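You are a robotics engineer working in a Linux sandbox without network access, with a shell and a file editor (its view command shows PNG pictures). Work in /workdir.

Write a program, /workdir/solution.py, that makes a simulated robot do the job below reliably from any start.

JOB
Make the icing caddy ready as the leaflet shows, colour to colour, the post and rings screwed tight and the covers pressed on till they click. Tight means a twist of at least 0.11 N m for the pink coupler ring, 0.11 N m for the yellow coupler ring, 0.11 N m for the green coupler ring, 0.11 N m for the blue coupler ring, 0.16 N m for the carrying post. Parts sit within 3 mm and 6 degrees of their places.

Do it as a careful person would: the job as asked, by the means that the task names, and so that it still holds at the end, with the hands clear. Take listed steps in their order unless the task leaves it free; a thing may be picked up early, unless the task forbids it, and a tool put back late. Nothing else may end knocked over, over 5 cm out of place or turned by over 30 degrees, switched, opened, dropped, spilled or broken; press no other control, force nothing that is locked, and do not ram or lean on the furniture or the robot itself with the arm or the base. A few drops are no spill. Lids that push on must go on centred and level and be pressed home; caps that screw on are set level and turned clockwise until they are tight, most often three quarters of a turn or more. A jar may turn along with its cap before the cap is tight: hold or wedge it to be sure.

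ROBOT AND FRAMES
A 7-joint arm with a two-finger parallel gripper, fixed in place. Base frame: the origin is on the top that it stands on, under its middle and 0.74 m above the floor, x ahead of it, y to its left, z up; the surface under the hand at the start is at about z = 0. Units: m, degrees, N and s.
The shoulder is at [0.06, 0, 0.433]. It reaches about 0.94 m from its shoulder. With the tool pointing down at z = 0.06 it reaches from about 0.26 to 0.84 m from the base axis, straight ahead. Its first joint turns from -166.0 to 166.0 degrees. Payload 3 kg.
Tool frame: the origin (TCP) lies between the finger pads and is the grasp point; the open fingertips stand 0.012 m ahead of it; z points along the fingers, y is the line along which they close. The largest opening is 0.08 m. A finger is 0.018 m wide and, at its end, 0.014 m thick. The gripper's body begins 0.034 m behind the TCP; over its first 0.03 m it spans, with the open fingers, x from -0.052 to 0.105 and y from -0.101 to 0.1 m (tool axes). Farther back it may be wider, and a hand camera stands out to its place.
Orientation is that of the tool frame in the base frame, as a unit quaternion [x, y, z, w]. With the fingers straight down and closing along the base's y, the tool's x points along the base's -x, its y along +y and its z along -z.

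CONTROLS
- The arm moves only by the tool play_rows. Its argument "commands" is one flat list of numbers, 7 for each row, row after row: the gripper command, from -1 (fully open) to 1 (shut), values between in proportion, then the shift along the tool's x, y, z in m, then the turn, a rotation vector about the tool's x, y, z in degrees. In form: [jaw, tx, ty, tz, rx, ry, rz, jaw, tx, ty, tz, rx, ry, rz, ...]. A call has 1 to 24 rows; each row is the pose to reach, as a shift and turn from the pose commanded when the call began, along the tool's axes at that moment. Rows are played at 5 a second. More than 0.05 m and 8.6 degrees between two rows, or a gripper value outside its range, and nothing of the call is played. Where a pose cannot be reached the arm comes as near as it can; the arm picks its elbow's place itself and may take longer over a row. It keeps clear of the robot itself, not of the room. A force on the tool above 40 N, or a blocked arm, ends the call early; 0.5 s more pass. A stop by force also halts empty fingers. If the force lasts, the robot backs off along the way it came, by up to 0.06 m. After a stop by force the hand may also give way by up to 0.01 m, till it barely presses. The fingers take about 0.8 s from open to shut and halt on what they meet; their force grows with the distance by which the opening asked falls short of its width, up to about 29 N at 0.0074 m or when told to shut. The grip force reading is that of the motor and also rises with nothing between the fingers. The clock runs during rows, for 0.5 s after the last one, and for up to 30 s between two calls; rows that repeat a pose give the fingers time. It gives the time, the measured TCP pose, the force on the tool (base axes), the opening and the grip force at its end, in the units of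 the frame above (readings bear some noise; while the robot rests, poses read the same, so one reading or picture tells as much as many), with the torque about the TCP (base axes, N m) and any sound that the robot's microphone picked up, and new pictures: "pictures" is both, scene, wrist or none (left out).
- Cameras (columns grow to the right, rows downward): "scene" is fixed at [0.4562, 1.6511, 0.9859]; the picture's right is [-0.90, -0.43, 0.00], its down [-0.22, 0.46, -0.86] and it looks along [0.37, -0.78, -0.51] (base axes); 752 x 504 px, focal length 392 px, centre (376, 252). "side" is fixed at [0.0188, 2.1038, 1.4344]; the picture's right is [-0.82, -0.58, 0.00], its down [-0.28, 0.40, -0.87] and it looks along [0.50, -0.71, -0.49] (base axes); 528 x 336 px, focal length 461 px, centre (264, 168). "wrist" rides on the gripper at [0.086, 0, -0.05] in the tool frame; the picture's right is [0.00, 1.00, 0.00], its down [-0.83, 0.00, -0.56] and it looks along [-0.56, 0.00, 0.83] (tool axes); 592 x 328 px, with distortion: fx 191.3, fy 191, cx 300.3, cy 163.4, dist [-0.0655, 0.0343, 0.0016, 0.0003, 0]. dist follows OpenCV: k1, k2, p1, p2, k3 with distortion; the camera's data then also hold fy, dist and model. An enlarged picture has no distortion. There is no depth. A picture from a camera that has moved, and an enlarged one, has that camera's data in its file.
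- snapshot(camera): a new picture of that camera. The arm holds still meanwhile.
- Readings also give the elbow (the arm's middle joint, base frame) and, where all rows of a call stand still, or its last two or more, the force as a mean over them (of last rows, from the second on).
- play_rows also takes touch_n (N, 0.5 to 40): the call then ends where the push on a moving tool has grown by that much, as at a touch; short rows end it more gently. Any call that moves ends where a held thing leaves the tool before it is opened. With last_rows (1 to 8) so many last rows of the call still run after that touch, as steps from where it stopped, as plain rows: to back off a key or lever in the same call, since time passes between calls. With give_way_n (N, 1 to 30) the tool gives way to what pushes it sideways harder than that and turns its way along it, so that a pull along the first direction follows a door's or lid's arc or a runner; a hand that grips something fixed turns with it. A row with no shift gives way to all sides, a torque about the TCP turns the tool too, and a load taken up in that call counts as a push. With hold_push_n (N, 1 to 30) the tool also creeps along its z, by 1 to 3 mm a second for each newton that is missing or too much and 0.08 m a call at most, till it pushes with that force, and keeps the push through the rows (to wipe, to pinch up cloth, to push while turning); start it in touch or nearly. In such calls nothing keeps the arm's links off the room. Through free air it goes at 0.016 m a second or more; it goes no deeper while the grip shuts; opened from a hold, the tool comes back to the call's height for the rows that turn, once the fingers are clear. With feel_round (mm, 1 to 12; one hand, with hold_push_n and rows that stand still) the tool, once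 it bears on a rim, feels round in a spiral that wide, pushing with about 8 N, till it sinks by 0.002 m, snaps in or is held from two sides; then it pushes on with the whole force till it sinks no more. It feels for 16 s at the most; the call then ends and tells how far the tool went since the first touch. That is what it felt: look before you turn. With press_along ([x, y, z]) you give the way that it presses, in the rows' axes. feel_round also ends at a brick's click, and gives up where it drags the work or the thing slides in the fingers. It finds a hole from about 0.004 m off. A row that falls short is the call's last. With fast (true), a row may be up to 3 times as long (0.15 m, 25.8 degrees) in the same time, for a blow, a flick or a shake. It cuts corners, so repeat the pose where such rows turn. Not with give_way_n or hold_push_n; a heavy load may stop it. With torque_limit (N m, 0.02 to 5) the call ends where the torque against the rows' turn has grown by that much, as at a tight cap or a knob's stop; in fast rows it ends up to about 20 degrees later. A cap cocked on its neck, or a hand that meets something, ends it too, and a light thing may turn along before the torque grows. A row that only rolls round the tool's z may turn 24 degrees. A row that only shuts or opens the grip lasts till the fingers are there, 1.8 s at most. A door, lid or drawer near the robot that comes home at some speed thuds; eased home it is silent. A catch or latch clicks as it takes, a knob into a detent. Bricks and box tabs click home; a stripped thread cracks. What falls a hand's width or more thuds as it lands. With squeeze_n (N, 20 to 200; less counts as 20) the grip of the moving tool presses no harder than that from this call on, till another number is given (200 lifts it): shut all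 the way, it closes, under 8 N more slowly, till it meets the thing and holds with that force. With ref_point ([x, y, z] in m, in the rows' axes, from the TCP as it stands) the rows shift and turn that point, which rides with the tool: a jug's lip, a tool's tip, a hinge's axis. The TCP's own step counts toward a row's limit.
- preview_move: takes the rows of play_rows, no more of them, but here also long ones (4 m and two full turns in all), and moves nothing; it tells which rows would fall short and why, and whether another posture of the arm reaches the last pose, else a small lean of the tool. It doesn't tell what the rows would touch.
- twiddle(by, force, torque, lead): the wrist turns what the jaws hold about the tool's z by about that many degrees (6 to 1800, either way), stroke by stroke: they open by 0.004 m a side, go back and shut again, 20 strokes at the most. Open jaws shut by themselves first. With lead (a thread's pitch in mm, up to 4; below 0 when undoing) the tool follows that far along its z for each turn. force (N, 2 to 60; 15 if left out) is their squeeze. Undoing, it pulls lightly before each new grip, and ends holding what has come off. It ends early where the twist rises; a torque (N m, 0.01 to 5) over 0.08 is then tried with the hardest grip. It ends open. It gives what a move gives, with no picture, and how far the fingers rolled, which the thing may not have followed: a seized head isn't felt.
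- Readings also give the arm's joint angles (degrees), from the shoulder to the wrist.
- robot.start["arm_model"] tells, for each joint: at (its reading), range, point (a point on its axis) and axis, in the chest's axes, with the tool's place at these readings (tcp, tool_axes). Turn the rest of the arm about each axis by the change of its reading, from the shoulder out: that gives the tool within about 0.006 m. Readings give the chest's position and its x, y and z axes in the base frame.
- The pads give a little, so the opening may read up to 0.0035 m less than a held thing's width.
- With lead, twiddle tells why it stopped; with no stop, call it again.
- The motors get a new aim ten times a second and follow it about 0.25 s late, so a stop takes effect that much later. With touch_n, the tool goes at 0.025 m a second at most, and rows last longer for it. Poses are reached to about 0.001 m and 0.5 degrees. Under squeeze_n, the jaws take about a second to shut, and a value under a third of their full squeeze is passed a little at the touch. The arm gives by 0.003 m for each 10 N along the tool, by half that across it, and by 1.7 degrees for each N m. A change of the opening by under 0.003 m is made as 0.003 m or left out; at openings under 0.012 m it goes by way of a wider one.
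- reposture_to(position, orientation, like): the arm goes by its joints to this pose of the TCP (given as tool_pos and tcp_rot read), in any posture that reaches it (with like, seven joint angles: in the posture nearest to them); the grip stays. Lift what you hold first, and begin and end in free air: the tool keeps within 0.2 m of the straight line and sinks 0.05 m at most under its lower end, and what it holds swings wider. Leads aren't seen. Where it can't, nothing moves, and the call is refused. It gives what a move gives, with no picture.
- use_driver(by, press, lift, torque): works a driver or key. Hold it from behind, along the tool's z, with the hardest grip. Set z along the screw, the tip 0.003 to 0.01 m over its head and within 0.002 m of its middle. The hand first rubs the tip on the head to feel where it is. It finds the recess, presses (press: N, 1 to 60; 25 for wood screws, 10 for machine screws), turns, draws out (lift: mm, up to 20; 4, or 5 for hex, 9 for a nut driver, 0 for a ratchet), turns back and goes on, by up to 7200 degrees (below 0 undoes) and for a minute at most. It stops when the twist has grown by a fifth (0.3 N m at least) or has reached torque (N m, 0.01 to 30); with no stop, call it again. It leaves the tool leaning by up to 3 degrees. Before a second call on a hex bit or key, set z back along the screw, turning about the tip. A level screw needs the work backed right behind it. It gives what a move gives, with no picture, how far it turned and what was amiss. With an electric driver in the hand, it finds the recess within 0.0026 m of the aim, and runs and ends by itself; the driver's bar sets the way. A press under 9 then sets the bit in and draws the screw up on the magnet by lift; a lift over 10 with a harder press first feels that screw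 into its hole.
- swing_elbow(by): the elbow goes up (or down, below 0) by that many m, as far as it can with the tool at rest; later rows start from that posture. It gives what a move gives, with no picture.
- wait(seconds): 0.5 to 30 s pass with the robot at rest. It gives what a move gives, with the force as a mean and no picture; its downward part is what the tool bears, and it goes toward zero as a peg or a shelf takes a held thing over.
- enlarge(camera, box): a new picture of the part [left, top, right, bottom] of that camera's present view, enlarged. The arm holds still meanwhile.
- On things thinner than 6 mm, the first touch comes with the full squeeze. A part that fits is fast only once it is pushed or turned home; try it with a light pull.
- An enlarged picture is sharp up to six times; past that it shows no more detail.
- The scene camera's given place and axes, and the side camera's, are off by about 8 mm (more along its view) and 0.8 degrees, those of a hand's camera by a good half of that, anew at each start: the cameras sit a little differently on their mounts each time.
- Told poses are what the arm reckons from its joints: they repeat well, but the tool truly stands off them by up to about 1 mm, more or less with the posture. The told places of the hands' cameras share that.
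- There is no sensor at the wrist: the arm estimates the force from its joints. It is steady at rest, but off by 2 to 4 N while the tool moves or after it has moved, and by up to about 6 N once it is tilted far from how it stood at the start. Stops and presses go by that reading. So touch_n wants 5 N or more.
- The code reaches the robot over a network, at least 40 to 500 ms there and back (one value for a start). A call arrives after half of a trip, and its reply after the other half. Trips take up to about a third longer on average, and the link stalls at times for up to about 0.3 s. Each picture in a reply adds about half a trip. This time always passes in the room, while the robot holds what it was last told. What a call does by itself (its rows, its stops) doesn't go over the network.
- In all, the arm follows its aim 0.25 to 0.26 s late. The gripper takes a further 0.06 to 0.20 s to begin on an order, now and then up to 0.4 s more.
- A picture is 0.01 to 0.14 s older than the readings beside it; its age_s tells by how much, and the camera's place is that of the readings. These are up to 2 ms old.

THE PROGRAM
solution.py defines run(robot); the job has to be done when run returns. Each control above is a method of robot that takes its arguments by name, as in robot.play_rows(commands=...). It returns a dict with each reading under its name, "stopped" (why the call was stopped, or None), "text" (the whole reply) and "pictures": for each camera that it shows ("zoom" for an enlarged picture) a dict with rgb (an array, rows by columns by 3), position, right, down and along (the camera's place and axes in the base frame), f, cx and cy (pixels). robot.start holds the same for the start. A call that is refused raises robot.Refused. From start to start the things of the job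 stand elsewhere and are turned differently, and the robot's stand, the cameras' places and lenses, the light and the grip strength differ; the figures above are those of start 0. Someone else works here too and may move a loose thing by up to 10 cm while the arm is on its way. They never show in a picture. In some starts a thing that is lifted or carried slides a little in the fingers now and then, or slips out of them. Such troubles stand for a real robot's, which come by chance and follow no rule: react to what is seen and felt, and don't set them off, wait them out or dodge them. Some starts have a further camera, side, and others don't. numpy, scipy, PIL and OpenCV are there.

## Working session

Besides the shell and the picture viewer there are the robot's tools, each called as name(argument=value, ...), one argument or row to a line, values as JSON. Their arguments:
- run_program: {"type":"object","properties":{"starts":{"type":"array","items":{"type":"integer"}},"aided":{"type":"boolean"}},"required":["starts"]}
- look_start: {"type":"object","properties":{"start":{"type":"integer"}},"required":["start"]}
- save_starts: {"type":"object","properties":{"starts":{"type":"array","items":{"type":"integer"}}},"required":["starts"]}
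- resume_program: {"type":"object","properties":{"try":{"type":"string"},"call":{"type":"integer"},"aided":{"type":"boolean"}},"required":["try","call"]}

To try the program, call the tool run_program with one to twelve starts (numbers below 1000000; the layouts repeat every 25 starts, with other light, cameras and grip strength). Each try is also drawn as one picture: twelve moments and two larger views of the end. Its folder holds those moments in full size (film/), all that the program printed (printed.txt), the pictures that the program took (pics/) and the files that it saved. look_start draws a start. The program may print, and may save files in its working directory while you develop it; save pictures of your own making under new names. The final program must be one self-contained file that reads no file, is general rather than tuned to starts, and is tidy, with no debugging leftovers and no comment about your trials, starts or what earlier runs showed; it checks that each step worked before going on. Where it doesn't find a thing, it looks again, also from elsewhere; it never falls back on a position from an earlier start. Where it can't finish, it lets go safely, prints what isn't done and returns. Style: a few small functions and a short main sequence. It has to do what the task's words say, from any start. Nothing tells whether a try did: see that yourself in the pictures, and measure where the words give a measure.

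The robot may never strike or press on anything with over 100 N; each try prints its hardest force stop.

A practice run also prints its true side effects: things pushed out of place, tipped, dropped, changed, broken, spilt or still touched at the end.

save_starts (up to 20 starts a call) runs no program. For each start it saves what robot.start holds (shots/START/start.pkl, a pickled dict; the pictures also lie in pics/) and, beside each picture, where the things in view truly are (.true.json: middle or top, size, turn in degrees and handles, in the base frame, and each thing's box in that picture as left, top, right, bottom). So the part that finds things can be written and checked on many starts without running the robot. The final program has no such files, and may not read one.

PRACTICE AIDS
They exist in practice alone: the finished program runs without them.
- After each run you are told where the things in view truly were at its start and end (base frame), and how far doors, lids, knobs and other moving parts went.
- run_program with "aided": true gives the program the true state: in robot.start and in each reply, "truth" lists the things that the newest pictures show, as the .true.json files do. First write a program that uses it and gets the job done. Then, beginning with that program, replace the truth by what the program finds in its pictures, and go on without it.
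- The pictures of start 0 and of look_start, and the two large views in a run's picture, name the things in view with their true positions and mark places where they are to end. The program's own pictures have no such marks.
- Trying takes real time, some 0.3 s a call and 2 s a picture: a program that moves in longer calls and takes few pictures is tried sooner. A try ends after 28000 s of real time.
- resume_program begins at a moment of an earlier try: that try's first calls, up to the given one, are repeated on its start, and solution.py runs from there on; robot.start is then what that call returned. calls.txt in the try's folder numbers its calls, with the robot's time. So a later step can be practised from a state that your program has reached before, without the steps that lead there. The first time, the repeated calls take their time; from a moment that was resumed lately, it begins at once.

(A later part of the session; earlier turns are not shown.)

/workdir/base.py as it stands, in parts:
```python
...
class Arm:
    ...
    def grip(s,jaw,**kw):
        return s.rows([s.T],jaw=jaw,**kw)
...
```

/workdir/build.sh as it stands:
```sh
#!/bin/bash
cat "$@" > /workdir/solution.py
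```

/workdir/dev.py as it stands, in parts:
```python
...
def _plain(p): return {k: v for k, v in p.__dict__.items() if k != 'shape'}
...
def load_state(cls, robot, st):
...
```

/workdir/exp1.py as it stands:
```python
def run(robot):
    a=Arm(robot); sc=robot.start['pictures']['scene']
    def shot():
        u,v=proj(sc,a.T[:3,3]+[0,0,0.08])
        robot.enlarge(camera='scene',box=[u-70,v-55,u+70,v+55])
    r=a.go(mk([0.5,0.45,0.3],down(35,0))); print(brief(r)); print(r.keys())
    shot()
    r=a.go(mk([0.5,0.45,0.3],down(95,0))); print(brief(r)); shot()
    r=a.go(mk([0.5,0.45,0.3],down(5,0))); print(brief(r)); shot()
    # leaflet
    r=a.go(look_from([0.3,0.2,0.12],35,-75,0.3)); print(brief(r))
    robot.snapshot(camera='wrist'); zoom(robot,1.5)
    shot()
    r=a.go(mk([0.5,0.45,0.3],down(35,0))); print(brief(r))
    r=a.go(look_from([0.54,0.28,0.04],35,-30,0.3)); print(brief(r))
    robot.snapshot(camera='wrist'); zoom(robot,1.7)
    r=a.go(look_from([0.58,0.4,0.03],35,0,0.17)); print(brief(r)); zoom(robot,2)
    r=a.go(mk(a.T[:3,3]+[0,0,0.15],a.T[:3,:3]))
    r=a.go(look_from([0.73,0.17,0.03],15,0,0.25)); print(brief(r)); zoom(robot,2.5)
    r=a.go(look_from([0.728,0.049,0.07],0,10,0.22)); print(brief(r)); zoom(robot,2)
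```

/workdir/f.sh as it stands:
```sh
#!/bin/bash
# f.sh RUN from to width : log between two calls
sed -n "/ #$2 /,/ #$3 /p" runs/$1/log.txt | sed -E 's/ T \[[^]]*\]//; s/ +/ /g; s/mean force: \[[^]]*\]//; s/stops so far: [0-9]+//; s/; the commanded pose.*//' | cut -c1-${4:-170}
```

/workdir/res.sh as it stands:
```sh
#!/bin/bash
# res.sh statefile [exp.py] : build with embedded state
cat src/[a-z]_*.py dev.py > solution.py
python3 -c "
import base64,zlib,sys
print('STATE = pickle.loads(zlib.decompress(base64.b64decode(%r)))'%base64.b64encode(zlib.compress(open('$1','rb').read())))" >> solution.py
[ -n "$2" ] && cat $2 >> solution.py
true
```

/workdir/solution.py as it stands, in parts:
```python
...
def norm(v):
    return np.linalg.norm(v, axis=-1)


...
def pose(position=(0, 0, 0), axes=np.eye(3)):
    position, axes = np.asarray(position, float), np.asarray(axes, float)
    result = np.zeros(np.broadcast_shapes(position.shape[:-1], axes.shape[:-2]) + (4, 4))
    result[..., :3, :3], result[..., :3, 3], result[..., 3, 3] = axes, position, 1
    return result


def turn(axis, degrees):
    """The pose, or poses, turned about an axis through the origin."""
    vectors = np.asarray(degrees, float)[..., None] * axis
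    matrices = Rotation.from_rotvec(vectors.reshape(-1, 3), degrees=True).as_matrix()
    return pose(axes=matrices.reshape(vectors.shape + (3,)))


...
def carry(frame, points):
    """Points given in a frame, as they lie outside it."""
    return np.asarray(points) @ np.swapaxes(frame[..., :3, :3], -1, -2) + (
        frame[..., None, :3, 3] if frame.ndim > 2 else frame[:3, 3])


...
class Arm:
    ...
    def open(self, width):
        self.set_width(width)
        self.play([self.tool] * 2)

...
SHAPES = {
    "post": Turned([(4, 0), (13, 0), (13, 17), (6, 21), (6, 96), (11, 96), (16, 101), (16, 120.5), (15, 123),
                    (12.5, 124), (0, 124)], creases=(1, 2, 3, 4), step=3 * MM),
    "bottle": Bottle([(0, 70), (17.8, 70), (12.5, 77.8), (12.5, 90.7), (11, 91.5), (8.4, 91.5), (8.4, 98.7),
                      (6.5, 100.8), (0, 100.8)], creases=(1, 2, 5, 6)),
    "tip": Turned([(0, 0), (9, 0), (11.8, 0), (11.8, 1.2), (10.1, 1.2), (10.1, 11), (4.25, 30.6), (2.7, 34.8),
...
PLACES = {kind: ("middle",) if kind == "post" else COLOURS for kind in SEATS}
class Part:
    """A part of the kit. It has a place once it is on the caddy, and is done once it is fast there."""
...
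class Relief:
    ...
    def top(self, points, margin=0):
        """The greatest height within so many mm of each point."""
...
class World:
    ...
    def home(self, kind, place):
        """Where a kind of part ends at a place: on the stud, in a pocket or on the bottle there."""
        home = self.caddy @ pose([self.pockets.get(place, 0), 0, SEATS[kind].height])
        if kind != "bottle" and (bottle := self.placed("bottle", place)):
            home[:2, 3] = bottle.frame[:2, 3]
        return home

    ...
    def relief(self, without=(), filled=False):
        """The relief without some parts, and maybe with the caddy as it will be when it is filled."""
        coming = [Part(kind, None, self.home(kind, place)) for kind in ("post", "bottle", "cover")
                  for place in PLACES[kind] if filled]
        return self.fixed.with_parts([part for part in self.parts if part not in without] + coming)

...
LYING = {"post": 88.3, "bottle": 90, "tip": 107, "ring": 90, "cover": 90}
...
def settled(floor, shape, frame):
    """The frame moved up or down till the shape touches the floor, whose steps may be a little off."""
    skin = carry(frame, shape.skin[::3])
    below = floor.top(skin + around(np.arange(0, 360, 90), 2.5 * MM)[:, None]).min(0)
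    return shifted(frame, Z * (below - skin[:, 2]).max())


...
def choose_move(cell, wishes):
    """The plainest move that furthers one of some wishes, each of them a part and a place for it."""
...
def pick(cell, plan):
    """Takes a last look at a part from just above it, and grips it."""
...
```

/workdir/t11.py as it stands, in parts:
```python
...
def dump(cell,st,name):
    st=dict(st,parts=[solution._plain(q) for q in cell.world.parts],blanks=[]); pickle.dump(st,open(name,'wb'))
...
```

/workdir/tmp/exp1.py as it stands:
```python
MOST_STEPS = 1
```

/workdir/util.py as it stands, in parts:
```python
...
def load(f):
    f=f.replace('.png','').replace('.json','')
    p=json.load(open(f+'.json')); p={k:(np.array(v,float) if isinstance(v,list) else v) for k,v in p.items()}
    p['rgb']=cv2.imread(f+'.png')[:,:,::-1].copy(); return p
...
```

resume_program(
  try="030_start44",
  call=350,
)

```text
start 44: the program ran to its end; ended at 999 s after 55 calls; force stops 0; side effects: none; picture: runs/031_start44/film.png
truly, at the start (base frame, m): pink icing bottle middle [0.66, 0.213, 0.065], turned -131.0 degrees; star piping tip middle [0.607, 0.23, 0.032], turned -140.0 degrees; yellow icing bottle middle [0.467, 0.486, 0.065], turned -33.0 degrees; star piping tip middle [0.636, 0.315, 0.032], turned -51.0 degrees; green icing bottle middle [0.484, 0.267, 0.065], turned -131.0 degrees; star piping tip middle [0.302, 0.665, 0.032], turned 160.0 degrees; blue icing bottle middle [0.593, 0.126, 0.065], turned 18.0 degrees; star piping tip middle [0.56, 0.396, 0.032], turned -107.0 degrees; pink coupler ring middle [0.067, 0.699, 0.023], turned 133.0 degrees; pink tip cover middle [0.262, 0.706, 0.028], turned -80.0 degrees; yellow coupler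 ring middle [0.002, 0.516, 0.018], turned -49.0 degrees; yellow tip cover middle [0.178, 0.403, 0.028], turned -157.0 degrees; green coupler ring middle [0.385, 0.537, 0.023], turned 164.0 degrees; green tip cover middle [0.13, 0.688, 0.028], turned -4.0 degrees; blue coupler ring middle [0.181, 0.774, 0.023], turned 95.0 degrees; blue tip cover middle [0.025, 0.655, 0.028], turned 103.0 degrees
truly, at the end (base frame, m): pink icing bottle middle [0.39, 0.316, 0.075], turned -45.0 degrees; star piping tip middle [0.195, 0.51, 0.134], turned 1.0 degrees; yellow icing bottle middle [0.334, 0.371, 0.075], turned 133.0 degrees; star piping tip middle [0.251, 0.454, 0.134], turned 76.0 degrees; green icing bottle middle [0.251, 0.454, 0.075], turned -45.0 degrees; star piping tip middle [0.391, 0.316, 0.134], turned 144.0 degrees; blue icing bottle middle [0.195, 0.51, 0.075], turned 135.0 degrees; star piping tip middle [0.333, 0.372, 0.134], turned -170.0 degrees; pink coupler ring middle [0.067, 0.699, 0.023], turned 133.0 degrees; pink tip cover middle [0.263, 0.703, 0.027], turned -74.0 degrees; yellow coupler ring middle [0.334, 0.371, 0.113], turned 153.0 degrees; yellow tip cover middle [0.08, 0.566, 0.028], turned 123.0 degrees; green coupler ring middle [0.385, 0.537, 0.023], turned 164.0 degrees; green tip cover middle [0.137, 0.687, 0.028], turned -8.0 degrees; blue coupler ring middle [0.181, 0.774, 0.023], turned 95.0 degrees; blue tip cover middle [0.024, 0.662, 0.028], turned 100.0 degrees
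Not done: ring (pink), ring (green), ring (blue), cover (pink), cover (yellow), cover (green), cover (blue)
```

```bash
cd /workdir && grep -E "seated|twist|TROUBLE" runs/031_start44/log.txt; ./f.sh 031_start44 361 372 150 | sed -E 's/ q \[[^]]*\]//' | grep play; echo "MOST_STEPS = 4" > tmp/exp1.py && ./res.sh runs/030_start22/state_0358.pkl tmp/exp1.py
```

```text
  1037 seated yellow ring 0.695 31.3 [-0.58  0.72  7.67] 7.93
  1053 seated yellow ring 0.78 44.5 [0.14 1.18 7.29] 7.63
  1062 seated yellow ring 0.731 38.7 [-0.52  0.32  6.82] 7.44
  1094 seated yellow ring 0.636 27.3 [-1.24  0.18  4.99] 0.277
  1305 twist 0.17
  1318 twist 0.3
  1320 seated yellow ring 0.489 6.91 [ 1.05 -0.2  -0.87] 0.306
 1067 #361 play 23r j-0.18 [ -3.8 -21.8 86.4] [ 6.7 -6.4 111.8] -> t900.4 [331.3 409.5 209. ] F [0.1, 0.2, -0.3] w47.0 
 1072 #362 play 23r j-0.18 [37.6 0.7 22.2] [ 1.9 -7.7 114. ] -> t905.8 [334.1 371.5 188.1] F [-1.3, 0.4, 1.7] w47.0 
 1073 #363 play 4r j-0.18 [ 0.2 -0.1 64.4] [-0.3 0.3 -0. ] -> t907.3 [334.5 371. 123.8] F [-1.8, -1.5, -0.4] w47.0 
 1082 #364 play 12r j1.00 [0. 0. 0.] [-0. 0. -0.] -> t910.4 [334.5 371. 123.7] F [-1.8, -1.5, -0.4] w34.0 
 1084 #365 play 3r j1.00 [ 0.4 0. -4. ] [ 0.5 -0.1 -0. ] -> t911.6 [334.5 370.8 127.8] F [-0.9, -1.5, -3.1] w34.0 
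 1090 #366 play 8r j1.00 [0.4 0.2 9.4] [-0.3 0.1 -0. ] {'touch_n': 7} -> t913.4 [333.6 371. 121.7] F [-1.0, -0.4, -0.8] w34.0 q [ 47 25 4 142 -9 13 76
 1094 #367 play 7r j-0.18 [ -0.1 -0.3 -50. ] [ 0. 0. -0.] -> t915.7 [333.8 370.8 171.3] F [0.5, 1.0, -0.9] w47.0 
 1096 #369 play 7r j-0.10 [ 1.1 0.2 -17.2] [-0. -0.3 -7.9] -> t918.2 [333.1 371.5 189.3] F [-0.2, -0.2, -2.1] w44.1 
 1098 #370 play 4r j-0.10 [ 0.5 -0.3 64.4] [0. 0.3 0.2] -> t919.8 [332.7 370.8 124.4] F [-0.9, 0.8, -0.2] w44.1 
 1101 #371 play 2r j1.00 [ 0. -0. 0.] [-0. 0. -0.] -> t921.0 [332.7 370.9 124.4] F [-1.0, 1.0, -0.2] w33.4 
 1108 #372 play 4r j1.00 [0. 0. 0.] [-0. 0. 60.] {'hold_push_n': 4, 'torque_limit': 0.28} -> t922.5 [333.2 371.2 124. ] F [0.0, -0.7, 6.2] w33.4 q [ 6
```

resume_program(
  try="030_start22",
  call=358,
)

```text
start 22: the program ran to its end; ended at 1022 s after 54 calls; force stops 0; side effects: none; picture: runs/032_start22/film.png
truly, at the start (base frame, m): pink icing bottle middle [0.744, 0.073, 0.028], turned 46.0 degrees; star piping tip middle [0.723, 0.3, 0.032], turned 50.0 degrees; yellow icing bottle middle [0.59, 0.208, 0.065], turned 61.0 degrees; star piping tip middle [0.663, 0.255, 0.032], turned -154.0 degrees; green icing bottle middle [0.543, 0.113, 0.065], turned 48.0 degrees; star piping tip middle [0.284, 0.616, 0.032], turned 49.0 degrees; blue icing bottle middle [0.408, 0.089, 0.022], turned -144.0 degrees; star piping tip middle [0.343, 0.295, 0.032], turned -97.0 degrees; pink coupler ring middle [0.421, 0.562, 0.023], turned 171.0 degrees; pink tip cover middle [0.252, 0.644, 0.028], turned -39.0 degrees; yellow coupler ring middle [0.202, 0.67, 0.023], turned -45.0 degrees; yellow tip cover middle [0.054, 0.645, 0.028], turned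 176.0 degrees; green coupler ring middle [0.226, 0.448, 0.023], turned -57.0 degrees; green tip cover middle [0.134, 0.698, 0.028], turned -28.0 degrees; blue coupler ring middle [0.122, 0.576, 0.023], turned -158.0 degrees; blue tip cover middle [0.633, 0.465, 0.014], turned 28.0 degrees
truly, at the end (base frame, m): pink icing bottle middle [0.461, 0.314, 0.075], turned 135.0 degrees; star piping tip middle [0.266, 0.51, 0.134], turned 89.0 degrees; yellow icing bottle middle [0.405, 0.371, 0.075], turned 43.0 degrees; star piping tip middle [0.323, 0.454, 0.134], turned 174.0 degrees; green icing bottle middle [0.323, 0.453, 0.075], turned -135.0 degrees; star piping tip middle [0.406, 0.371, 0.134], turned 69.0 degrees; blue icing bottle middle [0.266, 0.51, 0.075], turned 45.0 degrees; star piping tip middle [0.461, 0.315, 0.134], turned -160.0 degrees; pink coupler ring middle [0.421, 0.562, 0.023], turned 171.0 degrees; pink tip cover middle [0.258, 0.64, 0.028], turned -38.0 degrees; yellow coupler ring middle [0.202, 0.67, 0.023], turned -45.0 degrees; yellow tip cover middle [0.048, 0.646, 0.028], turned 177.0 degrees; green coupler ring middle [-0.08, 0.69, 0.009], turned -51.0 degrees; green tip cover middle [0.14, 0.696, 0.028], turned -21.0 degrees; blue coupler ring middle [0.122, 0.576, 0.023], turned -158.0 degrees; blue tip cover middle [0.633, 0.465, 0.014], turned 28.0 degrees
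Not done: ring (pink), ring (yellow), ring (green), ring (blue), cover (pink), cover (yellow), cover (green), cover (blue)
```

```bash
cd /workdir; grep -E "PLAN|grip|TROUBLE|found|seated" runs/032_start22/log.txt | cut -c1-120; grep -E "j1.00 \[ ?-?0\. +-?0\. +-?0\.\]" runs/032_start22/log.txt | cut -c1-150; cat t4.py; cat t11.py | head -50; nproc
```

```text
  1103 PLAN tip None 17.7 90 0.0482 0.0522 [0.5  0.38 0.02] 107
  1173 found tip 0.655 89.6 [0.63 0.23 0.02] 107 0
  1173 found tip 0.298 -9.82 [0.47 0.28 0.06] 6.5 0
  1175 PLAN tip None 7.55 75 0.0202 0.0322 [0.63 0.23 0.02] 107
  1209 grip tip 0.743 27.5 [ 0.11 -0.28 -0.17] [ 0.04 -0.07  0.05]
  1220 PLAN tip blue 1.39 0 0.0202 0.0322 [0.6  0.16 0.03] 8.54e-07
  1254 grip tip 0.816 22.9 [-0.17 -0.19 -0.13] [-0.01 -0.01 -0.  ]
  1264 seated tip 0.797 44 [ 0.48  1.07 -0.51] 0.0374
  1133 #367 play 14r j1.00 [ 0. -0.  0.] [ 0. -0. -0.]  -> t922.8 [500.4 375.9  28.7] F [-2.4, -1.0, -2.2] T [0.07, -0.31, -0.18] w18.9 q [  39   52  
  1192 #386 play 2r j1.00 [0. 0. 0.] [-0.  0.  0.]  -> t966.6 [629.3 229.2  30.7] F [-2.1, -0.4, -4.1] T [-0.32, -0.09, 0.21] w19.2 q [ 29  61  -1  85
  1241 #403 play 2r j1.00 [-0.  0. -0.] [0. 0. 0.]  -> t1004.5 [600.9 152.7  28.5] F [0.1, -0.3, -2.3] T [0.05, -0.09, 0.01] w19.5 q [ 16  48   0 116 
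# offline walk-through of the planner: t4.py STATE...
import time,sys,pickle,solution
from solution import *
import os
solution.dbg=(lambda *a:print("       ",*a)) if os.environ.get("V") else (lambda *a:None)
for f in sys.argv[1:]:
  cell=load_state(Cell,None,pickle.load(open(f,'rb'))); W=cell.world; print(f,cell.missing())
  cell.find_missing=lambda:None
  for step in range(36):
    todo=[(k,[p for p in ps if not W.placed(k,p)]) for k,ps in PLACES.items()]; todo=[t for t in todo if t[1]]
    if not todo: print('  all placed in',step,'moves'); break
    t=time.time()
    try: pl=next_plan(cell,*todo[0])
    except DeadEnd: pl=None; W.parts+=W.blanks
    t=time.time()-t
    if not pl: print('  STUCK',todo[0],[(str(p),p.middle,lean(p.frame)) for p in W.loose() if p.kind==todo[0][0]]); break
    p=pl.part; g=pl.put.hand@pl.grip.inverse
    if os.environ.get("V") or not pl.place or pl.cost>7 or t>12 or min(pl.pick.joints[5],pl.put.joints[5])<0: print('  %-13s r%.2f lean%4.0f -> %-6s cost %4.1f tilt %4d w %d/%d pick lean %2.0f put lean %2.0f/%3.0f %.1fs %s'%(p,norm(p.middle),lean(p.frame),pl.place,pl.cost,pl.grip.tilt,pl.grip.width*1e3,pl.pick.opening*1e3,180-lean(pl.pick.hand),180-lean(pl.put.hand),lean(g),t,np.r_[pl.pick.joints[[2,5]],pl.put.joints[[2,5]]].round()),flush=True)
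    if pl.place: p.place=pl.place; p.frame=W.home(p.kind,p.place); continue
    p.moves+=1; tilt=LYING[p.kind] if lean(g)>60 else 0
    across, anchor = np.cross(Z, g[:3, 2]) if tilt else g[:3, 1], p.shape.middle * bool(tilt)
    p.frame=grounded(p.shape,pose(carry(g, anchor)) @ turn(Z, heading(across) - 90) @ turn(Y, tilt) @ pose(-anchor),W.floor.top(carry(g,anchor)))
# random layouts, planner walk-through: t11.py SEED...  (stuck states go to tmp/rnd_SEED.pkl)
import time,sys,pickle,solution,os
from solution import *
solution.dbg=lambda *a:None
RANGE={'bottle':(-.43,-.1,-.17,.1,.12),'post':(-.48,-.1,-.19,.12,1),'ring':(-.03,.4,-.19,.13,0.03),'cover':(-.1,.4,-.22,.15,1),'tip':(-.4,.3,-.22,.14,.12)}
def scatter(W,rng):
    W.parts=[]
    for kind,colour in WANTED:
        x0,x1,y0,y1,lying=RANGE[kind]; tilt=LYING[kind]*(rng.random()<lying); S=SHAPES[kind]; rel=W.relief()
        if kind=='bottle' and tilt: x0,y0,y1=-.52,-.2,.2
        while True:
            base=W.board@pose([rng.uniform(x0,x1),rng.uniform(y0,y1),0])@turn(Z,rng.uniform(0,360))
            frs=[settled(W.floor,S,base@turn(Y,tilt+d)@pose(-S.middle)) for d in (np.arange(-10,11) if kind=='post' else [0])]
            fr=min(frs,key=lambda f:carry(f,S.middle)[2]); sk=carry(fr,S.skin[::3]); tops=rel.top(sk,2)
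            if norm(carry(fr,S.middle))<0.92 and tops.max()<.016 and (kind=='post' or np.ptp(rel.top(sk))<1e-3): break
        W.parts.append(Part(kind,colour,fr))
def dump(cell,st,name):
    st=dict(st,parts=[solution._plain(q) for q in cell.world.parts],blanks=[]); pickle.dump(st,open(name,'wb'))
for seed in map(int,sys.argv[1:]):
  st=pickle.load(open(f'tmp/st{1+seed%18}.pkl','rb')); cell=load_state(Cell,None,st); W=cell.world; W.blanks=[]
  scatter(W,np.random.default_rng(seed)); dump(cell,st,f'tmp/rnd0_{seed}.pkl'); cell.find_missing=lambda:None; t=time.time(); rough=[]; worst=0; end='LOOP'
  for step in range(45):
    todo=[(k,[p for p in ps if not W.placed(k,p)]) for k,ps in PLACES.items()]; todo=[t for t in todo if t[1]]
    if not todo: end='ok'; break
    try: pl=next_plan(cell,*todo[0])
    except DeadEnd:
        W.parts+=W.blanks; end=f"STUCK {[(str(p),carry(inverse(W.board),p.middle)[:2],round(norm(p.middle),2),round(lean(p.frame))) for p in W.blanks]}"; break
    p=pl.part; g=pl.put.hand@pl.grip.inverse; worst=max(worst,pl.cost)
    if pl.grip.rough: rough.append(p.kind)
    if pl.place: p.place=pl.place; p.frame=W.home(p.kind,p.place); continue
    p.moves+=1; tilt=LYING[p.kind] if lean(g)>60 else 0
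    across, anchor = np.cross(Z, g[:3, 2]) if tilt else g[:3, 1], p.shape.middle * bool(tilt)
    p.frame=grounded(p.shape,pose(carry(g, anchor)) @ turn(Z, heading(across) - 90) @ turn(Y, tilt) @ pose(-anchor),W.floor.top(carry(g,anchor)))
  if end!='ok': dump(cell,st,f'tmp/rnd_{seed}.pkl')
  print(seed,end,step,'rough',rough,'worst %.0f'%worst,'%.0fs'%(time.time()-t),flush=True)
2
```

```bash
cd /workdir && ./build.sh src/[a-z]_*.py dev.py && cat > t21.py <<'E'
# a part dropped near the filled caddy: t21.py FROM TO
import time,sys,pickle,solution,os
from solution import *
solution.dbg=lambda *a:None
def setup(seed):
  rng=np.random.default_rng(seed)
  st=pickle.load(open(f'tmp/st{1+seed%18}.pkl','rb')); cell=load_state(Cell,None,st); W=cell.world; W.blanks=[]; W.parts=[]
  kind=['tip','ring','cover','bottle','tip','ring','cover','post'][rng.integers(8)]; place=rng.choice(PLACES[kind])
  for k,ps in PLACES.items():
    for p in ps:
      if k!=kind or (p!=place and rng.random()<.5):
        q=Part(k,None if k in('tip','post') else p,W.home(k,p)); q.place=p; q.done=True; W.parts.append(q)
    if k==kind: break
  S=SHAPES[kind]; rel=W.relief(); tilt=LYING[kind] if kind!='ring' else rng.choice([0,0,90,180])
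  while True:
    x,y,h=rng.uniform(-.3,.3),rng.uniform(-.15,.2),rng.uniform(0,360)
    fr=settled(W.floor,S,W.board@pose([x,y,0])@turn(Z,h)@turn(Y,tilt)@pose(-S.middle)); sk=carry(fr,S.skin[::3])
    if rel.top(sk,1).max()<.016 and (kind=='post' or np.ptp(rel.top(sk))<1e-3): break
  p=Part(kind,None if kind in('tip','post') else place,fr); W.parts.append(p)
  return st,cell,p,place,'%-6s x%4.0f y%4.0f head%4.0f tilt%4.0f r%.2f'%(kind,x*1e3,y*1e3,h,tilt,norm(p.middle))
if __name__=='__main__':
 for seed in (range(int(sys.argv[1]),int(sys.argv[2])) if len(sys.argv)==3 else map(int,sys.argv[1:])):
  st,cell,p,place,text=setup(seed); t=time.time()
  pl=choose_move(cell,[(p,place)])
  if not pl: pickle.dump(dict(st,parts=[solution._plain(q) for q in cell.world.parts],blanks=[]),open(f'tmp/drop_{seed}.pkl','wb'))
  print(seed,text,'STUCK' if not pl else 'direct' if pl.place else 'rough%d'%(pl.pick.opening*1e3) if pl.grip.rough else 'exact','%.0fs'%(time.time()-t),flush=True)
E
export OMP_NUM_THREADS=1; (timeout 550 python3 t21.py 0 100 > tmp/d1.txt &  timeout 550 python3 t21.py 100 200 > tmp/d2.txt; wait); cat tmp/d1.txt tmp/d2.txt | awk '{print $2,$(NF-1)}' | sort | uniq -c | tr '\n' ';' | tr -s ' '; echo; grep -h STUCK tmp/d[12].txt | sort -k2,2; grep -n "^CADDY_\|^HAND\|^FINGER" -A2 src/*.py | cut -c1-170
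```

```text
 1 bottle STUCK; 12 bottle direct; 16 bottle exact; 17 cover direct; 14 cover exact; 8 cover rough43; 2 cover rough48; 2 cover rough60; 24 post direct; 7 post exact; 1 post rough52; 28 ring direct; 14 ring exact; 1 ring rough47; 1 ring rough67; 4 tip STUCK; 7 tip direct; 28 tip exact; 7 tip rough40; 5 tip rough52; 1 tip rough60;
137 bottle x   6 y -87 head 169 tilt  90 r0.62 STUCK 1s
127 tip    x-110 y  55 head 346 tilt 107 r0.59 STUCK 1s
129 tip    x 166 y 127 head 328 tilt 107 r0.47 STUCK 1s
142 tip    x  32 y 133 head  80 tilt 107 r0.38 STUCK 1s
178 tip    x-134 y  58 head 289 tilt 107 r0.44 STUCK 1s
src/c_shapes.py:149:CADDY_X, CADDY_Y, CADDY_TOP = (-0.175, 0.175), (-0.051, 0.039), 0.046
src/c_shapes.py-150-POCKETS, POCKET_HALF = (-0.138, -0.058, 0.058, 0.138), 0.0228
src/c_shapes.py-151-LABEL_Y, LABEL_HALF, LABEL_Z = (-0.0455, -0.030), 0.0225, 0.0009
--
src/c_shapes.py:158:FINGER = [((0, 7.5, 3), (9, 7.5, 9), 0), ((0, 15.5, -11), (10, 6.5, 5), 0), ((0, 19.5, -25), (11, 7.5, 9), 0)]
src/c_shapes.py:159:HAND = [((0, 0, -46), (20, 103, 12), 0), ((0, 0, -84), (28, 103, 26), 0), ((-42, 0, -64), (11, 16, 18), 0),
src/c_shapes.py-160-        ((92, 0, -67), (12.5, 17, 12.5), -34), ((56, 0, -85), (30, 6, 6), -21), ((0, 0, -150), (46, 46, 40), 0),
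src/c_shapes.py-161-        ((-45, -45, -125), (32, 32, 16), 0)]
--
src/f_plan.py:6:HAND_CLOUD = np.vstack(box_points(HAND, 10 * MM))
src/f_plan.py:7:HAND_CORNERS = np.vstack(box_points(HAND, 1))
src/f_plan.py-8-SIGHT_LINE = np.linspace((0.08, 0, -0.055), (0.04, 0, -0.03), 8)
src/f_plan.py-9-
```

run_program(
  starts=[100,101,102,103,104,105,106,108],
)

```text
start 100: the program ran to its end; ended at 1543 s after 618 calls; force stops 0; side effects: none; picture: runs/033_start100/film.png
truly, at the start (base frame, m): pink icing bottle middle [0.823, 0.088, 0.065], turned -41.0 degrees; star piping tip middle [0.568, 0.435, 0.032], turned 21.0 degrees; yellow icing bottle middle [0.621, 0.047, 0.065], turned 122.0 degrees; star piping tip middle [0.6, 0.377, 0.032], turned -112.0 degrees; green icing bottle middle [0.728, 0.049, 0.065], turned -98.0 degrees; star piping tip middle [0.859, 0.221, 0.008], turned -45.0 degrees; blue icing bottle middle [0.55, 0.097, 0.065], turned -13.0 degrees; star piping tip middle [0.542, 0.474, 0.032], turned -160.0 degrees; pink coupler ring middle [0.439, 0.204, 0.023], turned 44.0 degrees; pink tip cover middle [0.471, 0.529, 0.028], turned -119.0 degrees; yellow coupler ring middle [0.24, 0.551, 0.023], turned -15.0 degrees; yellow tip cover middle [0.328, 0.337, 0.028], turned -72.0 degrees; green coupler ring middle [0.393, 0.646, 0.023], turned 88.0 degrees; green tip cover middle [0.392, 0.26, 0.028], turned -100.0 degrees; blue coupler ring middle [0.147, 0.44, 0.017], turned -48.0 degrees; blue tip cover middle [0.255, 0.428, 0.028], turned -89.0 degrees
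truly, at the end (base frame, m): pink icing bottle middle [0.603, 0.174, 0.075], turned 43.0 degrees; yellow icing bottle middle [0.547, 0.23, 0.075], turned -45.0 degrees; green icing bottle middle [0.464, 0.313, 0.075], turned 135.0 degrees; blue icing bottle middle [0.408, 0.369, 0.075], turned 134.0 degrees; star piping tip middle [0.465, 0.313, 0.134], turned -60.0 degrees; pink coupler ring middle [0.603, 0.174, 0.113], turned -4.0 degrees; pink tip cover middle [0.603, 0.174, 0.139], turned -19.0 degrees; yellow coupler ring middle [0.547, 0.23, 0.113], turned 119.0 degrees; yellow tip cover middle [0.547, 0.23, 0.139], turned -55.0 degrees; green coupler ring middle [0.464, 0.313, 0.113], turned 40.0 degrees; green tip cover middle [0.464, 0.313, 0.139], turned 33.0 degrees; blue coupler ring middle [0.408, 0.369, 0.113], turned -137.0 degrees; blue tip cover middle [0.408, 0.369, 0.139], turned 82.0 degrees; carrying post middle [0.505, 0.271, 0.11], turned -63.0 degrees; icing caddy middle [0.509, 0.276, 0.038], turned 135.0 degrees; icing caddy leaflet middle [0.345, 0.058, 0.133], turned 137.0 degrees
Trouble: the tip is no longer where it was
The caddy is ready.

start 101: the program ran to its end; ended at 1404 s after 568 calls; force stops 0; side effects: none; picture: runs/033_start101/film.png
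truly, at the start (base frame, m): pink icing bottle middle [0.673, 0.025, 0.065], turned 161.0 degrees; star piping tip middle [0.618, 0.49, 0.008], turned 137.0 degrees; yellow icing bottle middle [0.846, -0.031, 0.065], turned 139.0 degrees; star piping tip middle [0.514, 0.457, 0.032], turned -117.0 degrees; green icing bottle middle [0.735, 0.11, 0.065], turned -176.0 degrees; star piping tip middle [0.73, 0.194, 0.032], turned 166.0 degrees; blue icing bottle middle [0.569, 0.091, 0.065], turned 50.0 degrees; star piping tip middle [0.503, 0.52, 0.032], turned -174.0 degrees; pink coupler ring middle [0.405, 0.271, 0.023], turned -128.0 degrees; pink tip cover middle [0.452, 0.192, 0.028], turned 128.0 degrees; yellow coupler ring middle [0.387, 0.44, 0.023], turned 105.0 degrees; yellow tip cover middle [0.43, 0.476, 0.028], turned -46.0 degrees; green coupler ring middle [0.572, 0.371, 0.023], turned -132.0 degrees; green tip cover middle [0.423, 0.597, 0.028], turned -77.0 degrees; blue coupler ring middle [0.303, 0.486, 0.023], turned 3.0 degrees; blue tip cover middle [0.218, 0.457, 0.028], turned 144.0 degrees
truly, at the end (base frame, m): pink icing bottle middle [0.635, 0.139, 0.075], turned -136.0 degrees; yellow icing bottle middle [0.579, 0.197, 0.075], turned -47.0 degrees; green icing bottle middle [0.498, 0.279, 0.075], turned 44.0 degrees; blue icing bottle middle [0.441, 0.335, 0.075], turned 135.0 degrees; pink coupler ring middle [0.635, 0.139, 0.113], turned 11.0 degrees; pink tip cover middle [0.635, 0.139, 0.139], turned -149.0 degrees; yellow coupler ring middle [0.579, 0.197, 0.113], turned -36.0 degrees; yellow tip cover middle [0.579, 0.197, 0.139], turned 71.0 degrees; green coupler ring middle [0.498, 0.279, 0.113], turned -172.0 degrees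; green tip cover middle [0.498, 0.279, 0.139], turned 88.0 degrees; blue coupler ring middle [0.441, 0.335, 0.113], turned 130.0 degrees; blue tip cover middle [0.441, 0.335, 0.139], turned 11.0 degrees; carrying post middle [0.538, 0.238, 0.11], turned -96.0 degrees; icing caddy middle [0.542, 0.242, 0.038], turned 135.0 degrees; icing caddy leaflet middle [0.347, 0.053, 0.133], turned 129.0 degrees; icing work board middle [0.566, 0.262, 0.013], turned 135.0 degrees
The caddy is ready.

start 102: the program ran to its end; ended at 1367 s after 537 calls; force stops 0; side effects: none; picture: runs/033_start102/film.png
truly, at the start (base frame, m): pink icing bottle middle [0.569, 0.065, 0.065], turned 45.0 degrees; star piping tip middle [0.861, 0.168, 0.032], turned 144.0 degrees; yellow icing bottle middle [0.779, 0.184, 0.065], turned -152.0 degrees; star piping tip middle [0.741, 0.25, 0.032], turned -61.0 degrees; green icing bottle middle [0.787, -0.039, 0.065], turned 58.0 degrees; star piping tip middle [0.876, 0.053, 0.032], turned -179.0 degrees; blue icing bottle middle [0.689, -0.063, 0.065], turned -23.0 degrees; star piping tip middle [0.683, 0.237, 0.032], turned 46.0 degrees; pink coupler ring middle [0.516, 0.147, 0.023], turned 71.0 degrees; pink tip cover middle [0.739, 0.351, 0.014], turned 31.0 degrees; yellow coupler ring middle [0.284, 0.524, 0.023], turned 36.0 degrees; yellow tip cover middle [0.242, 0.439, 0.028], turned -145.0 degrees; green coupler ring middle [0.523, 0.438, 0.023], turned -72.0 degrees; green tip cover middle [0.513, 0.582, 0.014], turned 44.0 degrees; blue coupler ring middle [0.417, 0.619, 0.023], turned 152.0 degrees; blue tip cover middle [0.316, 0.561, 0.028], turned -140.0 degrees
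truly, at the end (base frame, m): pink icing bottle middle [0.638, 0.139, 0.075], turned 133.0 degrees; yellow icing bottle middle [0.581, 0.195, 0.075], turned -46.0 degrees; green icing bottle middle [0.5, 0.278, 0.075], turned 43.0 degrees; blue icing bottle middle [0.443, 0.334, 0.075], turned 43.0 degrees; pink coupler ring middle [0.638, 0.139, 0.113], turned 12.0 degrees; pink tip cover middle [0.638, 0.139, 0.139], turned 142.0 degrees; yellow coupler ring middle [0.581, 0.195, 0.113], turned 172.0 degrees; yellow tip cover middle [0.581, 0.195, 0.139], turned -101.0 degrees; green coupler ring middle [0.5, 0.278, 0.113], turned -121.0 degrees; green tip cover middle [0.5, 0.278, 0.139], turned -62.0 degrees; blue coupler ring middle [0.443, 0.334, 0.113], turned -82.0 degrees; blue tip cover middle [0.443, 0.334, 0.139], turned 17.0 degrees; carrying post middle [0.54, 0.237, 0.11], turned -9.0 degrees; icing caddy middle [0.545, 0.241, 0.038], turned 135.0 degrees; icing caddy leaflet middle [0.294, 0.119, 0.133], turned 135.0 degrees; icing work board middle [0.566, 0.262, 0.013], turned 135.0 degrees
The caddy is ready.

start 103: the program ran to its end; ended at 552 s after 235 calls; force stops 0; side effects: none; picture: runs/033_start103/film.png
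truly, at the start (base frame, m): pink icing bottle middle [0.629, 0.088, 0.065], turned 106.0 degrees; star piping tip middle [0.571, 0.225, 0.032], turned -132.0 degrees; yellow icing bottle middle [0.469, 0.177, 0.065], turned -25.0 degrees; star piping tip middle [0.527, 0.361, 0.032], turned -34.0 degrees; green icing bottle middle [0.528, 0.126, 0.065], turned -127.0 degrees; star piping tip middle [0.514, 0.558, 0.008], turned -38.0 degrees; blue icing bottle middle [0.728, 0.23, 0.065], turned -90.0 degrees; star piping tip middle [0.368, 0.3, 0.032], turned -2.0 degrees; pink coupler ring middle [0.151, 0.606, 0.023], turned 60.0 degrees; pink tip cover middle [0.251, 0.762, 0.028], turned 160.0 degrees; yellow coupler ring middle [0.18, 0.665, 0.023], turned -30.0 degrees; yellow tip cover middle [0.208, 0.733, 0.028], turned -33.0 degrees; green coupler ring middle [0.237, 0.402, 0.023], turned 175.0 degrees; green tip cover middle [0.484, 0.602, 0.014], turned 43.0 degrees; blue coupler ring middle [0.091, 0.511, 0.018], turned 124.0 degrees; blue tip cover middle [0.179, 0.444, 0.027], turned -96.0 degrees
truly, at the end (base frame, m): pink icing bottle middle [0.461, 0.316, 0.075], turned -135.0 degrees; star piping tip middle [0.571, 0.225, 0.032], turned -132.0 degrees; yellow icing bottle middle [0.381, 0.198, 0.028], turned -151.0 degrees; star piping tip middle [0.527, 0.361, 0.032], turned -34.0 degrees; green icing bottle middle [0.322, 0.454, 0.075], turned -45.0 degrees; star piping tip middle [0.514, 0.558, 0.008], turned -38.0 degrees; blue icing bottle middle [0.266, 0.511, 0.075], turned 43.0 degrees; pink coupler ring middle [0.151, 0.606, 0.023], turned 60.0 degrees; pink tip cover middle [0.251, 0.762, 0.028], turned 160.0 degrees; yellow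 coupler ring middle [0.18, 0.665, 0.023], turned -30.0 degrees; yellow tip cover middle [0.208, 0.733, 0.028], turned -33.0 degrees; green coupler ring middle [0.237, 0.402, 0.023], turned 175.0 degrees; green tip cover middle [0.044, 0.624, 0.028], turned -107.0 degrees; blue coupler ring middle [0.091, 0.511, 0.018], turned 124.0 degrees; blue tip cover middle [0.179, 0.444, 0.027], turned -96.0 degrees; carrying post middle [0.363, 0.413, 0.11], turned 23.0 degrees
Trouble: the arm was stopped on its way (stopped in row 8: the held thing left the tool; the commanded pose is now the measured one)
Trouble: no bottle was found that the hand can take
Trouble: no bottle was found that the hand can take
Trouble: no bottle was found that the hand can take
Trouble: no bottle was found that the hand can take
Not done: bottle (yellow), tip (pink), tip (yellow), tip (green), tip (blue), ring (pink), ring (yellow), ring (green), ring (blue), cover (pink), cover (yellow), cover (green), cover (blue)

start 104: the program ran to its end; ended at 1564 s after 662 calls; force stops 0; side effects: none; picture: runs/033_start104/film.png
truly, at the start (base frame, m): pink icing bottle middle [0.503, 0.18, 0.065], turned -121.0 degrees; star piping tip middle [0.32, 0.323, 0.032], turned -128.0 degrees; yellow icing bottle middle [0.613, 0.382, 0.065], turned 142.0 degrees; star piping tip middle [0.737, 0.271, 0.032], turned -4.0 degrees; green icing bottle middle [0.671, -0.006, 0.022], turned -125.0 degrees; star piping tip middle [0.418, 0.613, 0.032], turned -74.0 degrees; blue icing bottle middle [0.684, 0.191, 0.065], turned -177.0 degrees; star piping tip middle [0.548, 0.53, 0.008], turned 124.0 degrees; pink coupler ring middle [0.249, 0.624, 0.023], turned -108.0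 degrees; pink tip cover middle [0.368, 0.528, 0.028], turned -169.0 degrees; yellow coupler ring middle [0.321, 0.716, 0.023], turned 168.0 degrees; yellow tip cover middle [0.233, 0.406, 0.028], turned -157.0 degrees; green coupler ring middle [0.257, 0.766, 0.023], turned -70.0 degrees; green tip cover middle [0.21, 0.585, 0.028], turned 139.0 degrees; blue coupler ring middle [0.13, 0.705, 0.023], turned -145.0 degrees; blue tip cover middle [0.358, 0.289, 0.028], turned -135.0 degrees
truly, at the end (base frame, m): pink icing bottle middle [0.462, 0.315, 0.075], turned -47.0 degrees; yellow icing bottle middle [0.405, 0.372, 0.075], turned -46.0 degrees; green icing bottle middle [0.323, 0.455, 0.075], turned -135.0 degrees; blue icing bottle middle [0.267, 0.51, 0.075], turned 45.0 degrees; pink coupler ring middle [0.462, 0.315, 0.113], turned -179.0 degrees; pink tip cover middle [0.462, 0.315, 0.139], turned -83.0 degrees; yellow coupler ring middle [0.405, 0.372, 0.113], turned -88.0 degrees; yellow tip cover middle [0.405, 0.372, 0.139], turned -67.0 degrees; green coupler ring middle [0.323, 0.455, 0.113], turned -150.0 degrees; green tip cover middle [0.323, 0.455, 0.139], turned 34.0 degrees; blue coupler ring middle [0.267, 0.51, 0.113], turned 113.0 degrees; blue tip cover middle [0.267, 0.51, 0.139], turned 77.0 degrees; carrying post middle [0.364, 0.413, 0.11], turned -79.0 degrees; icing caddy middle [0.368, 0.417, 0.038], turned 135.0 degrees; icing caddy leaflet middle [0.154, 0.236, 0.133], turned 125.0 degrees; icing work board middle [0.389, 0.438, 0.013], turned 135.0 degrees
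Trouble: things lie otherwise than was planned for
Trouble: the arm was stopped on its way (stopped in row 14: the held thing left the tool; the commanded pose is now the measured one)
Trouble: things lie otherwise than was planned for
Trouble: the arm was stopped on its way (stopped in row 10: the held thing left the tool; the commanded pose is now the measured one)
Trouble: the arm was stopped on its way (stopped in row 13: the held thing left the tool; the commanded pose is now the measured one)
The caddy is ready.

start 105: the program ran to its end; ended at 1278 s after 546 calls; force stops 0; side effects: none; picture: runs/033_start105/film.png
truly, at the start (base frame, m): pink icing bottle middle [0.492, -0.556, 0.065], turned 29.0 degrees; star piping tip middle [0.457, -0.35, 0.032], turned -21.0 degrees; yellow icing bottle middle [0.718, -0.313, 0.065], turned 56.0 degrees; star piping tip middle [0.48, -0.165, 0.032], turned -108.0 degrees; green icing bottle middle [0.355, -0.456, 0.022], turned 146.0 degrees; star piping tip middle [0.469, -0.238, 0.032], turned -56.0 degrees; blue icing bottle middle [0.697, -0.393, 0.065], turned -71.0 degrees; star piping tip middle [0.634, -0.083, 0.032], turned 32.0 degrees; pink coupler ring middle [0.425, 0.098, 0.017], turned 161.0 degrees; pink tip cover middle [0.635, 0.086, 0.028], turned -177.0 degrees; yellow coupler ring middle [0.567, 0.11, 0.023], turned -67.0 degrees; yellow tip cover middle [0.774, -0.112, 0.014], turned -24.0 degrees; green coupler ring middle [0.734, 0.011, 0.023], turned 69.0 degrees; green tip cover middle [0.45, -0.023, 0.028], turned 134.0 degrees; blue coupler ring middle [0.641, 0.191, 0.023], turned 140.0 degrees; blue tip cover middle [0.781, 0.174, 0.014], turned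 -39.0 degrees
truly, at the end (base frame, m): pink icing bottle middle [0.55, -0.304, 0.075], turned 90.0 degrees; yellow icing bottle middle [0.549, -0.223, 0.075], turned -92.0 degrees; green icing bottle middle [0.55, -0.108, 0.075], turned 89.0 degrees; blue icing bottle middle [0.55, -0.027, 0.075], turned 0.0 degrees; pink coupler ring middle [0.55, -0.304, 0.113], turned 168.0 degrees; pink tip cover middle [0.55, -0.304, 0.139], turned -4.0 degrees; yellow coupler ring middle [0.549, -0.223, 0.113], turned -58.0 degrees; yellow tip cover middle [0.549, -0.223, 0.139], turned -151.0 degrees; green coupler ring middle [0.55, -0.108, 0.113], turned -95.0 degrees; green tip cover middle [0.55, -0.108, 0.139], turned 32.0 degrees; blue coupler ring middle [0.55, -0.027, 0.113], turned 84.0 degrees; blue tip cover middle [0.55, -0.027, 0.139], turned -161.0 degrees; carrying post middle [0.549, -0.165, 0.11], turned 4.0 degrees; icing caddy middle [0.555, -0.165, 0.038], turned 90.0 degrees; icing caddy leaflet middle [0.27, -0.135, 0.133], turned 93.0 degrees; icing work board middle [0.585, -0.165, 0.013], turned 90.0 degrees
The caddy is ready.

start 106: the program ran to its end; ended at 1349 s after 545 calls; force stops 0; side effects: none; picture: runs/033_start106/film.png
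truly, at the start (base frame, m): pink icing bottle middle [0.712, 0.58, 0.065], turned 28.0 degrees; star piping tip middle [0.2, 0.683, 0.032], turned 121.0 degrees; yellow icing bottle middle [0.776, 0.301, 0.022], turned -82.0 degrees; star piping tip middle [0.752, 0.492, 0.032], turned -102.0 degrees; green icing bottle middle [0.685, 0.393, 0.065], turned 0.0 degrees; star piping tip middle [0.124, 0.635, 0.032], turned 73.0 degrees; blue icing bottle middle [0.679, 0.483, 0.065], turned -132.0 degrees; star piping tip middle [0.424, 0.398, 0.032], turned -18.0 degrees; pink coupler ring middle [-0.008, 0.495, 0.023], turned -72.0 degrees; pink tip cover middle [0.003, 0.557, 0.028], turned 73.0 degrees; yellow coupler ring middle [0.009, 0.695, 0.017], turned 139.0 degrees; yellow tip cover middle [0.103, 0.582, 0.028], turned -107.0 degrees; green coupler ring middle [0.28, 0.658, 0.023], turned 164.0 degrees; green tip cover middle [0.292, 0.431, 0.028], turned -44.0 degrees; blue coupler ring middle [0.094, 0.467, 0.023], turned -86.0 degrees; blue tip cover middle [0.38, 0.667, 0.028], turned -66.0 degrees
truly, at the end (base frame, m): pink icing bottle middle [0.503, 0.499, 0.075], turned 88.0 degrees; yellow icing bottle middle [0.424, 0.499, 0.075], turned 0.0 degrees; green icing bottle middle [0.307, 0.499, 0.075], turned -1.0 degrees; blue icing bottle middle [0.227, 0.499, 0.075], turned -92.0 degrees; pink coupler ring middle [0.503, 0.499, 0.113], turned -92.0 degrees; pink tip cover middle [0.503, 0.499, 0.139], turned 12.0 degrees; yellow coupler ring middle [0.424, 0.499, 0.113], turned -105.0 degrees; yellow tip cover middle [0.424, 0.499, 0.139], turned -56.0 degrees; green coupler ring middle [0.307, 0.499, 0.113], turned 162.0 degrees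; green tip cover middle [0.307, 0.499, 0.139], turned 109.0 degrees; blue coupler ring middle [0.227, 0.499, 0.113], turned -102.0 degrees; blue tip cover middle [0.227, 0.499, 0.139], turned 120.0 degrees; carrying post middle [0.365, 0.499, 0.11], turned 36.0 degrees; icing caddy leaflet middle [0.358, 0.251, 0.133], turned 174.0 degrees; icing caddy middle [0.365, 0.505, 0.038], turned 180.0 degrees; icing work board middle [0.365, 0.535, 0.013], turned 180.0 degrees
Trouble: things lie otherwise than was planned for
The caddy is ready.

start 108: the program ran to its end; ended at 1126 s after 482 calls; force stops 0; side effects: none; picture: runs/033_start108/film.png
truly, at the start (base frame, m): pink icing bottle middle [0.709, -0.07, 0.065], turned 101.0 degrees; star piping tip middle [0.79, 0.039, 0.032], turned -81.0 degrees; yellow icing bottle middle [0.711, 0.067, 0.065], turned 166.0 degrees; star piping tip middle [0.425, 0.132, 0.032], turned 49.0 degrees; green icing bottle middle [0.728, 0.194, 0.065], turned 170.0 degrees; star piping tip middle [0.37, 0.187, 0.032], turned 6.0 degrees; blue icing bottle middle [0.612, -0.037, 0.065], turned -173.0 degrees; star piping tip middle [0.753, 0.105, 0.032], turned 53.0 degrees; pink coupler ring middle [0.403, 0.457, 0.023], turned -118.0 degrees; pink tip cover middle [0.619, 0.331, 0.028], turned -44.0 degrees; yellow coupler ring middle [0.327, 0.248, 0.023], turned -91.0 degrees; yellow tip cover middle [0.371, 0.555, 0.028], turned 158.0 degrees; green coupler ring middle [0.258, 0.481, 0.023], turned -120.0 degrees; green tip cover middle [0.557, 0.409, 0.028], turned -111.0 degrees; blue coupler ring middle [0.242, 0.288, 0.017], turned -21.0 degrees; blue tip cover middle [0.218, 0.421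, 0.028], turned -149.0 degrees
truly, at the end (base frame, m): pink icing bottle middle [0.6, 0.103, 0.075], turned -137.0 degrees; yellow icing bottle middle [0.544, 0.16, 0.075], turned -136.0 degrees; green icing bottle middle [0.463, 0.243, 0.075], turned -47.0 degrees; blue icing bottle middle [0.407, 0.3, 0.075], turned -46.0 degrees; pink coupler ring middle [0.6, 0.103, 0.113], turned 26.0 degrees; pink tip cover middle [0.6, 0.103, 0.139], turned -82.0 degrees; yellow coupler ring middle [0.544, 0.16, 0.113], turned -122.0 degrees; yellow tip cover middle [0.544, 0.16, 0.139], turned 15.0 degrees; green coupler ring middle [0.463, 0.243, 0.113], turned -166.0 degrees; green tip cover middle [0.463, 0.243, 0.139], turned 88.0 degrees; blue coupler ring middle [0.407, 0.3, 0.113], turned -24.0 degrees; blue tip cover middle [0.407, 0.3, 0.139], turned 18.0 degrees; carrying post middle [0.503, 0.201, 0.11], turned 33.0 degrees; icing caddy middle [0.508, 0.206, 0.038], turned 135.0 degrees; icing caddy leaflet middle [0.354, -0.036, 0.133], turned 141.0 degrees; icing work board middle [0.53, 0.226, 0.013], turned 135.0 degrees
The caddy is ready.
```

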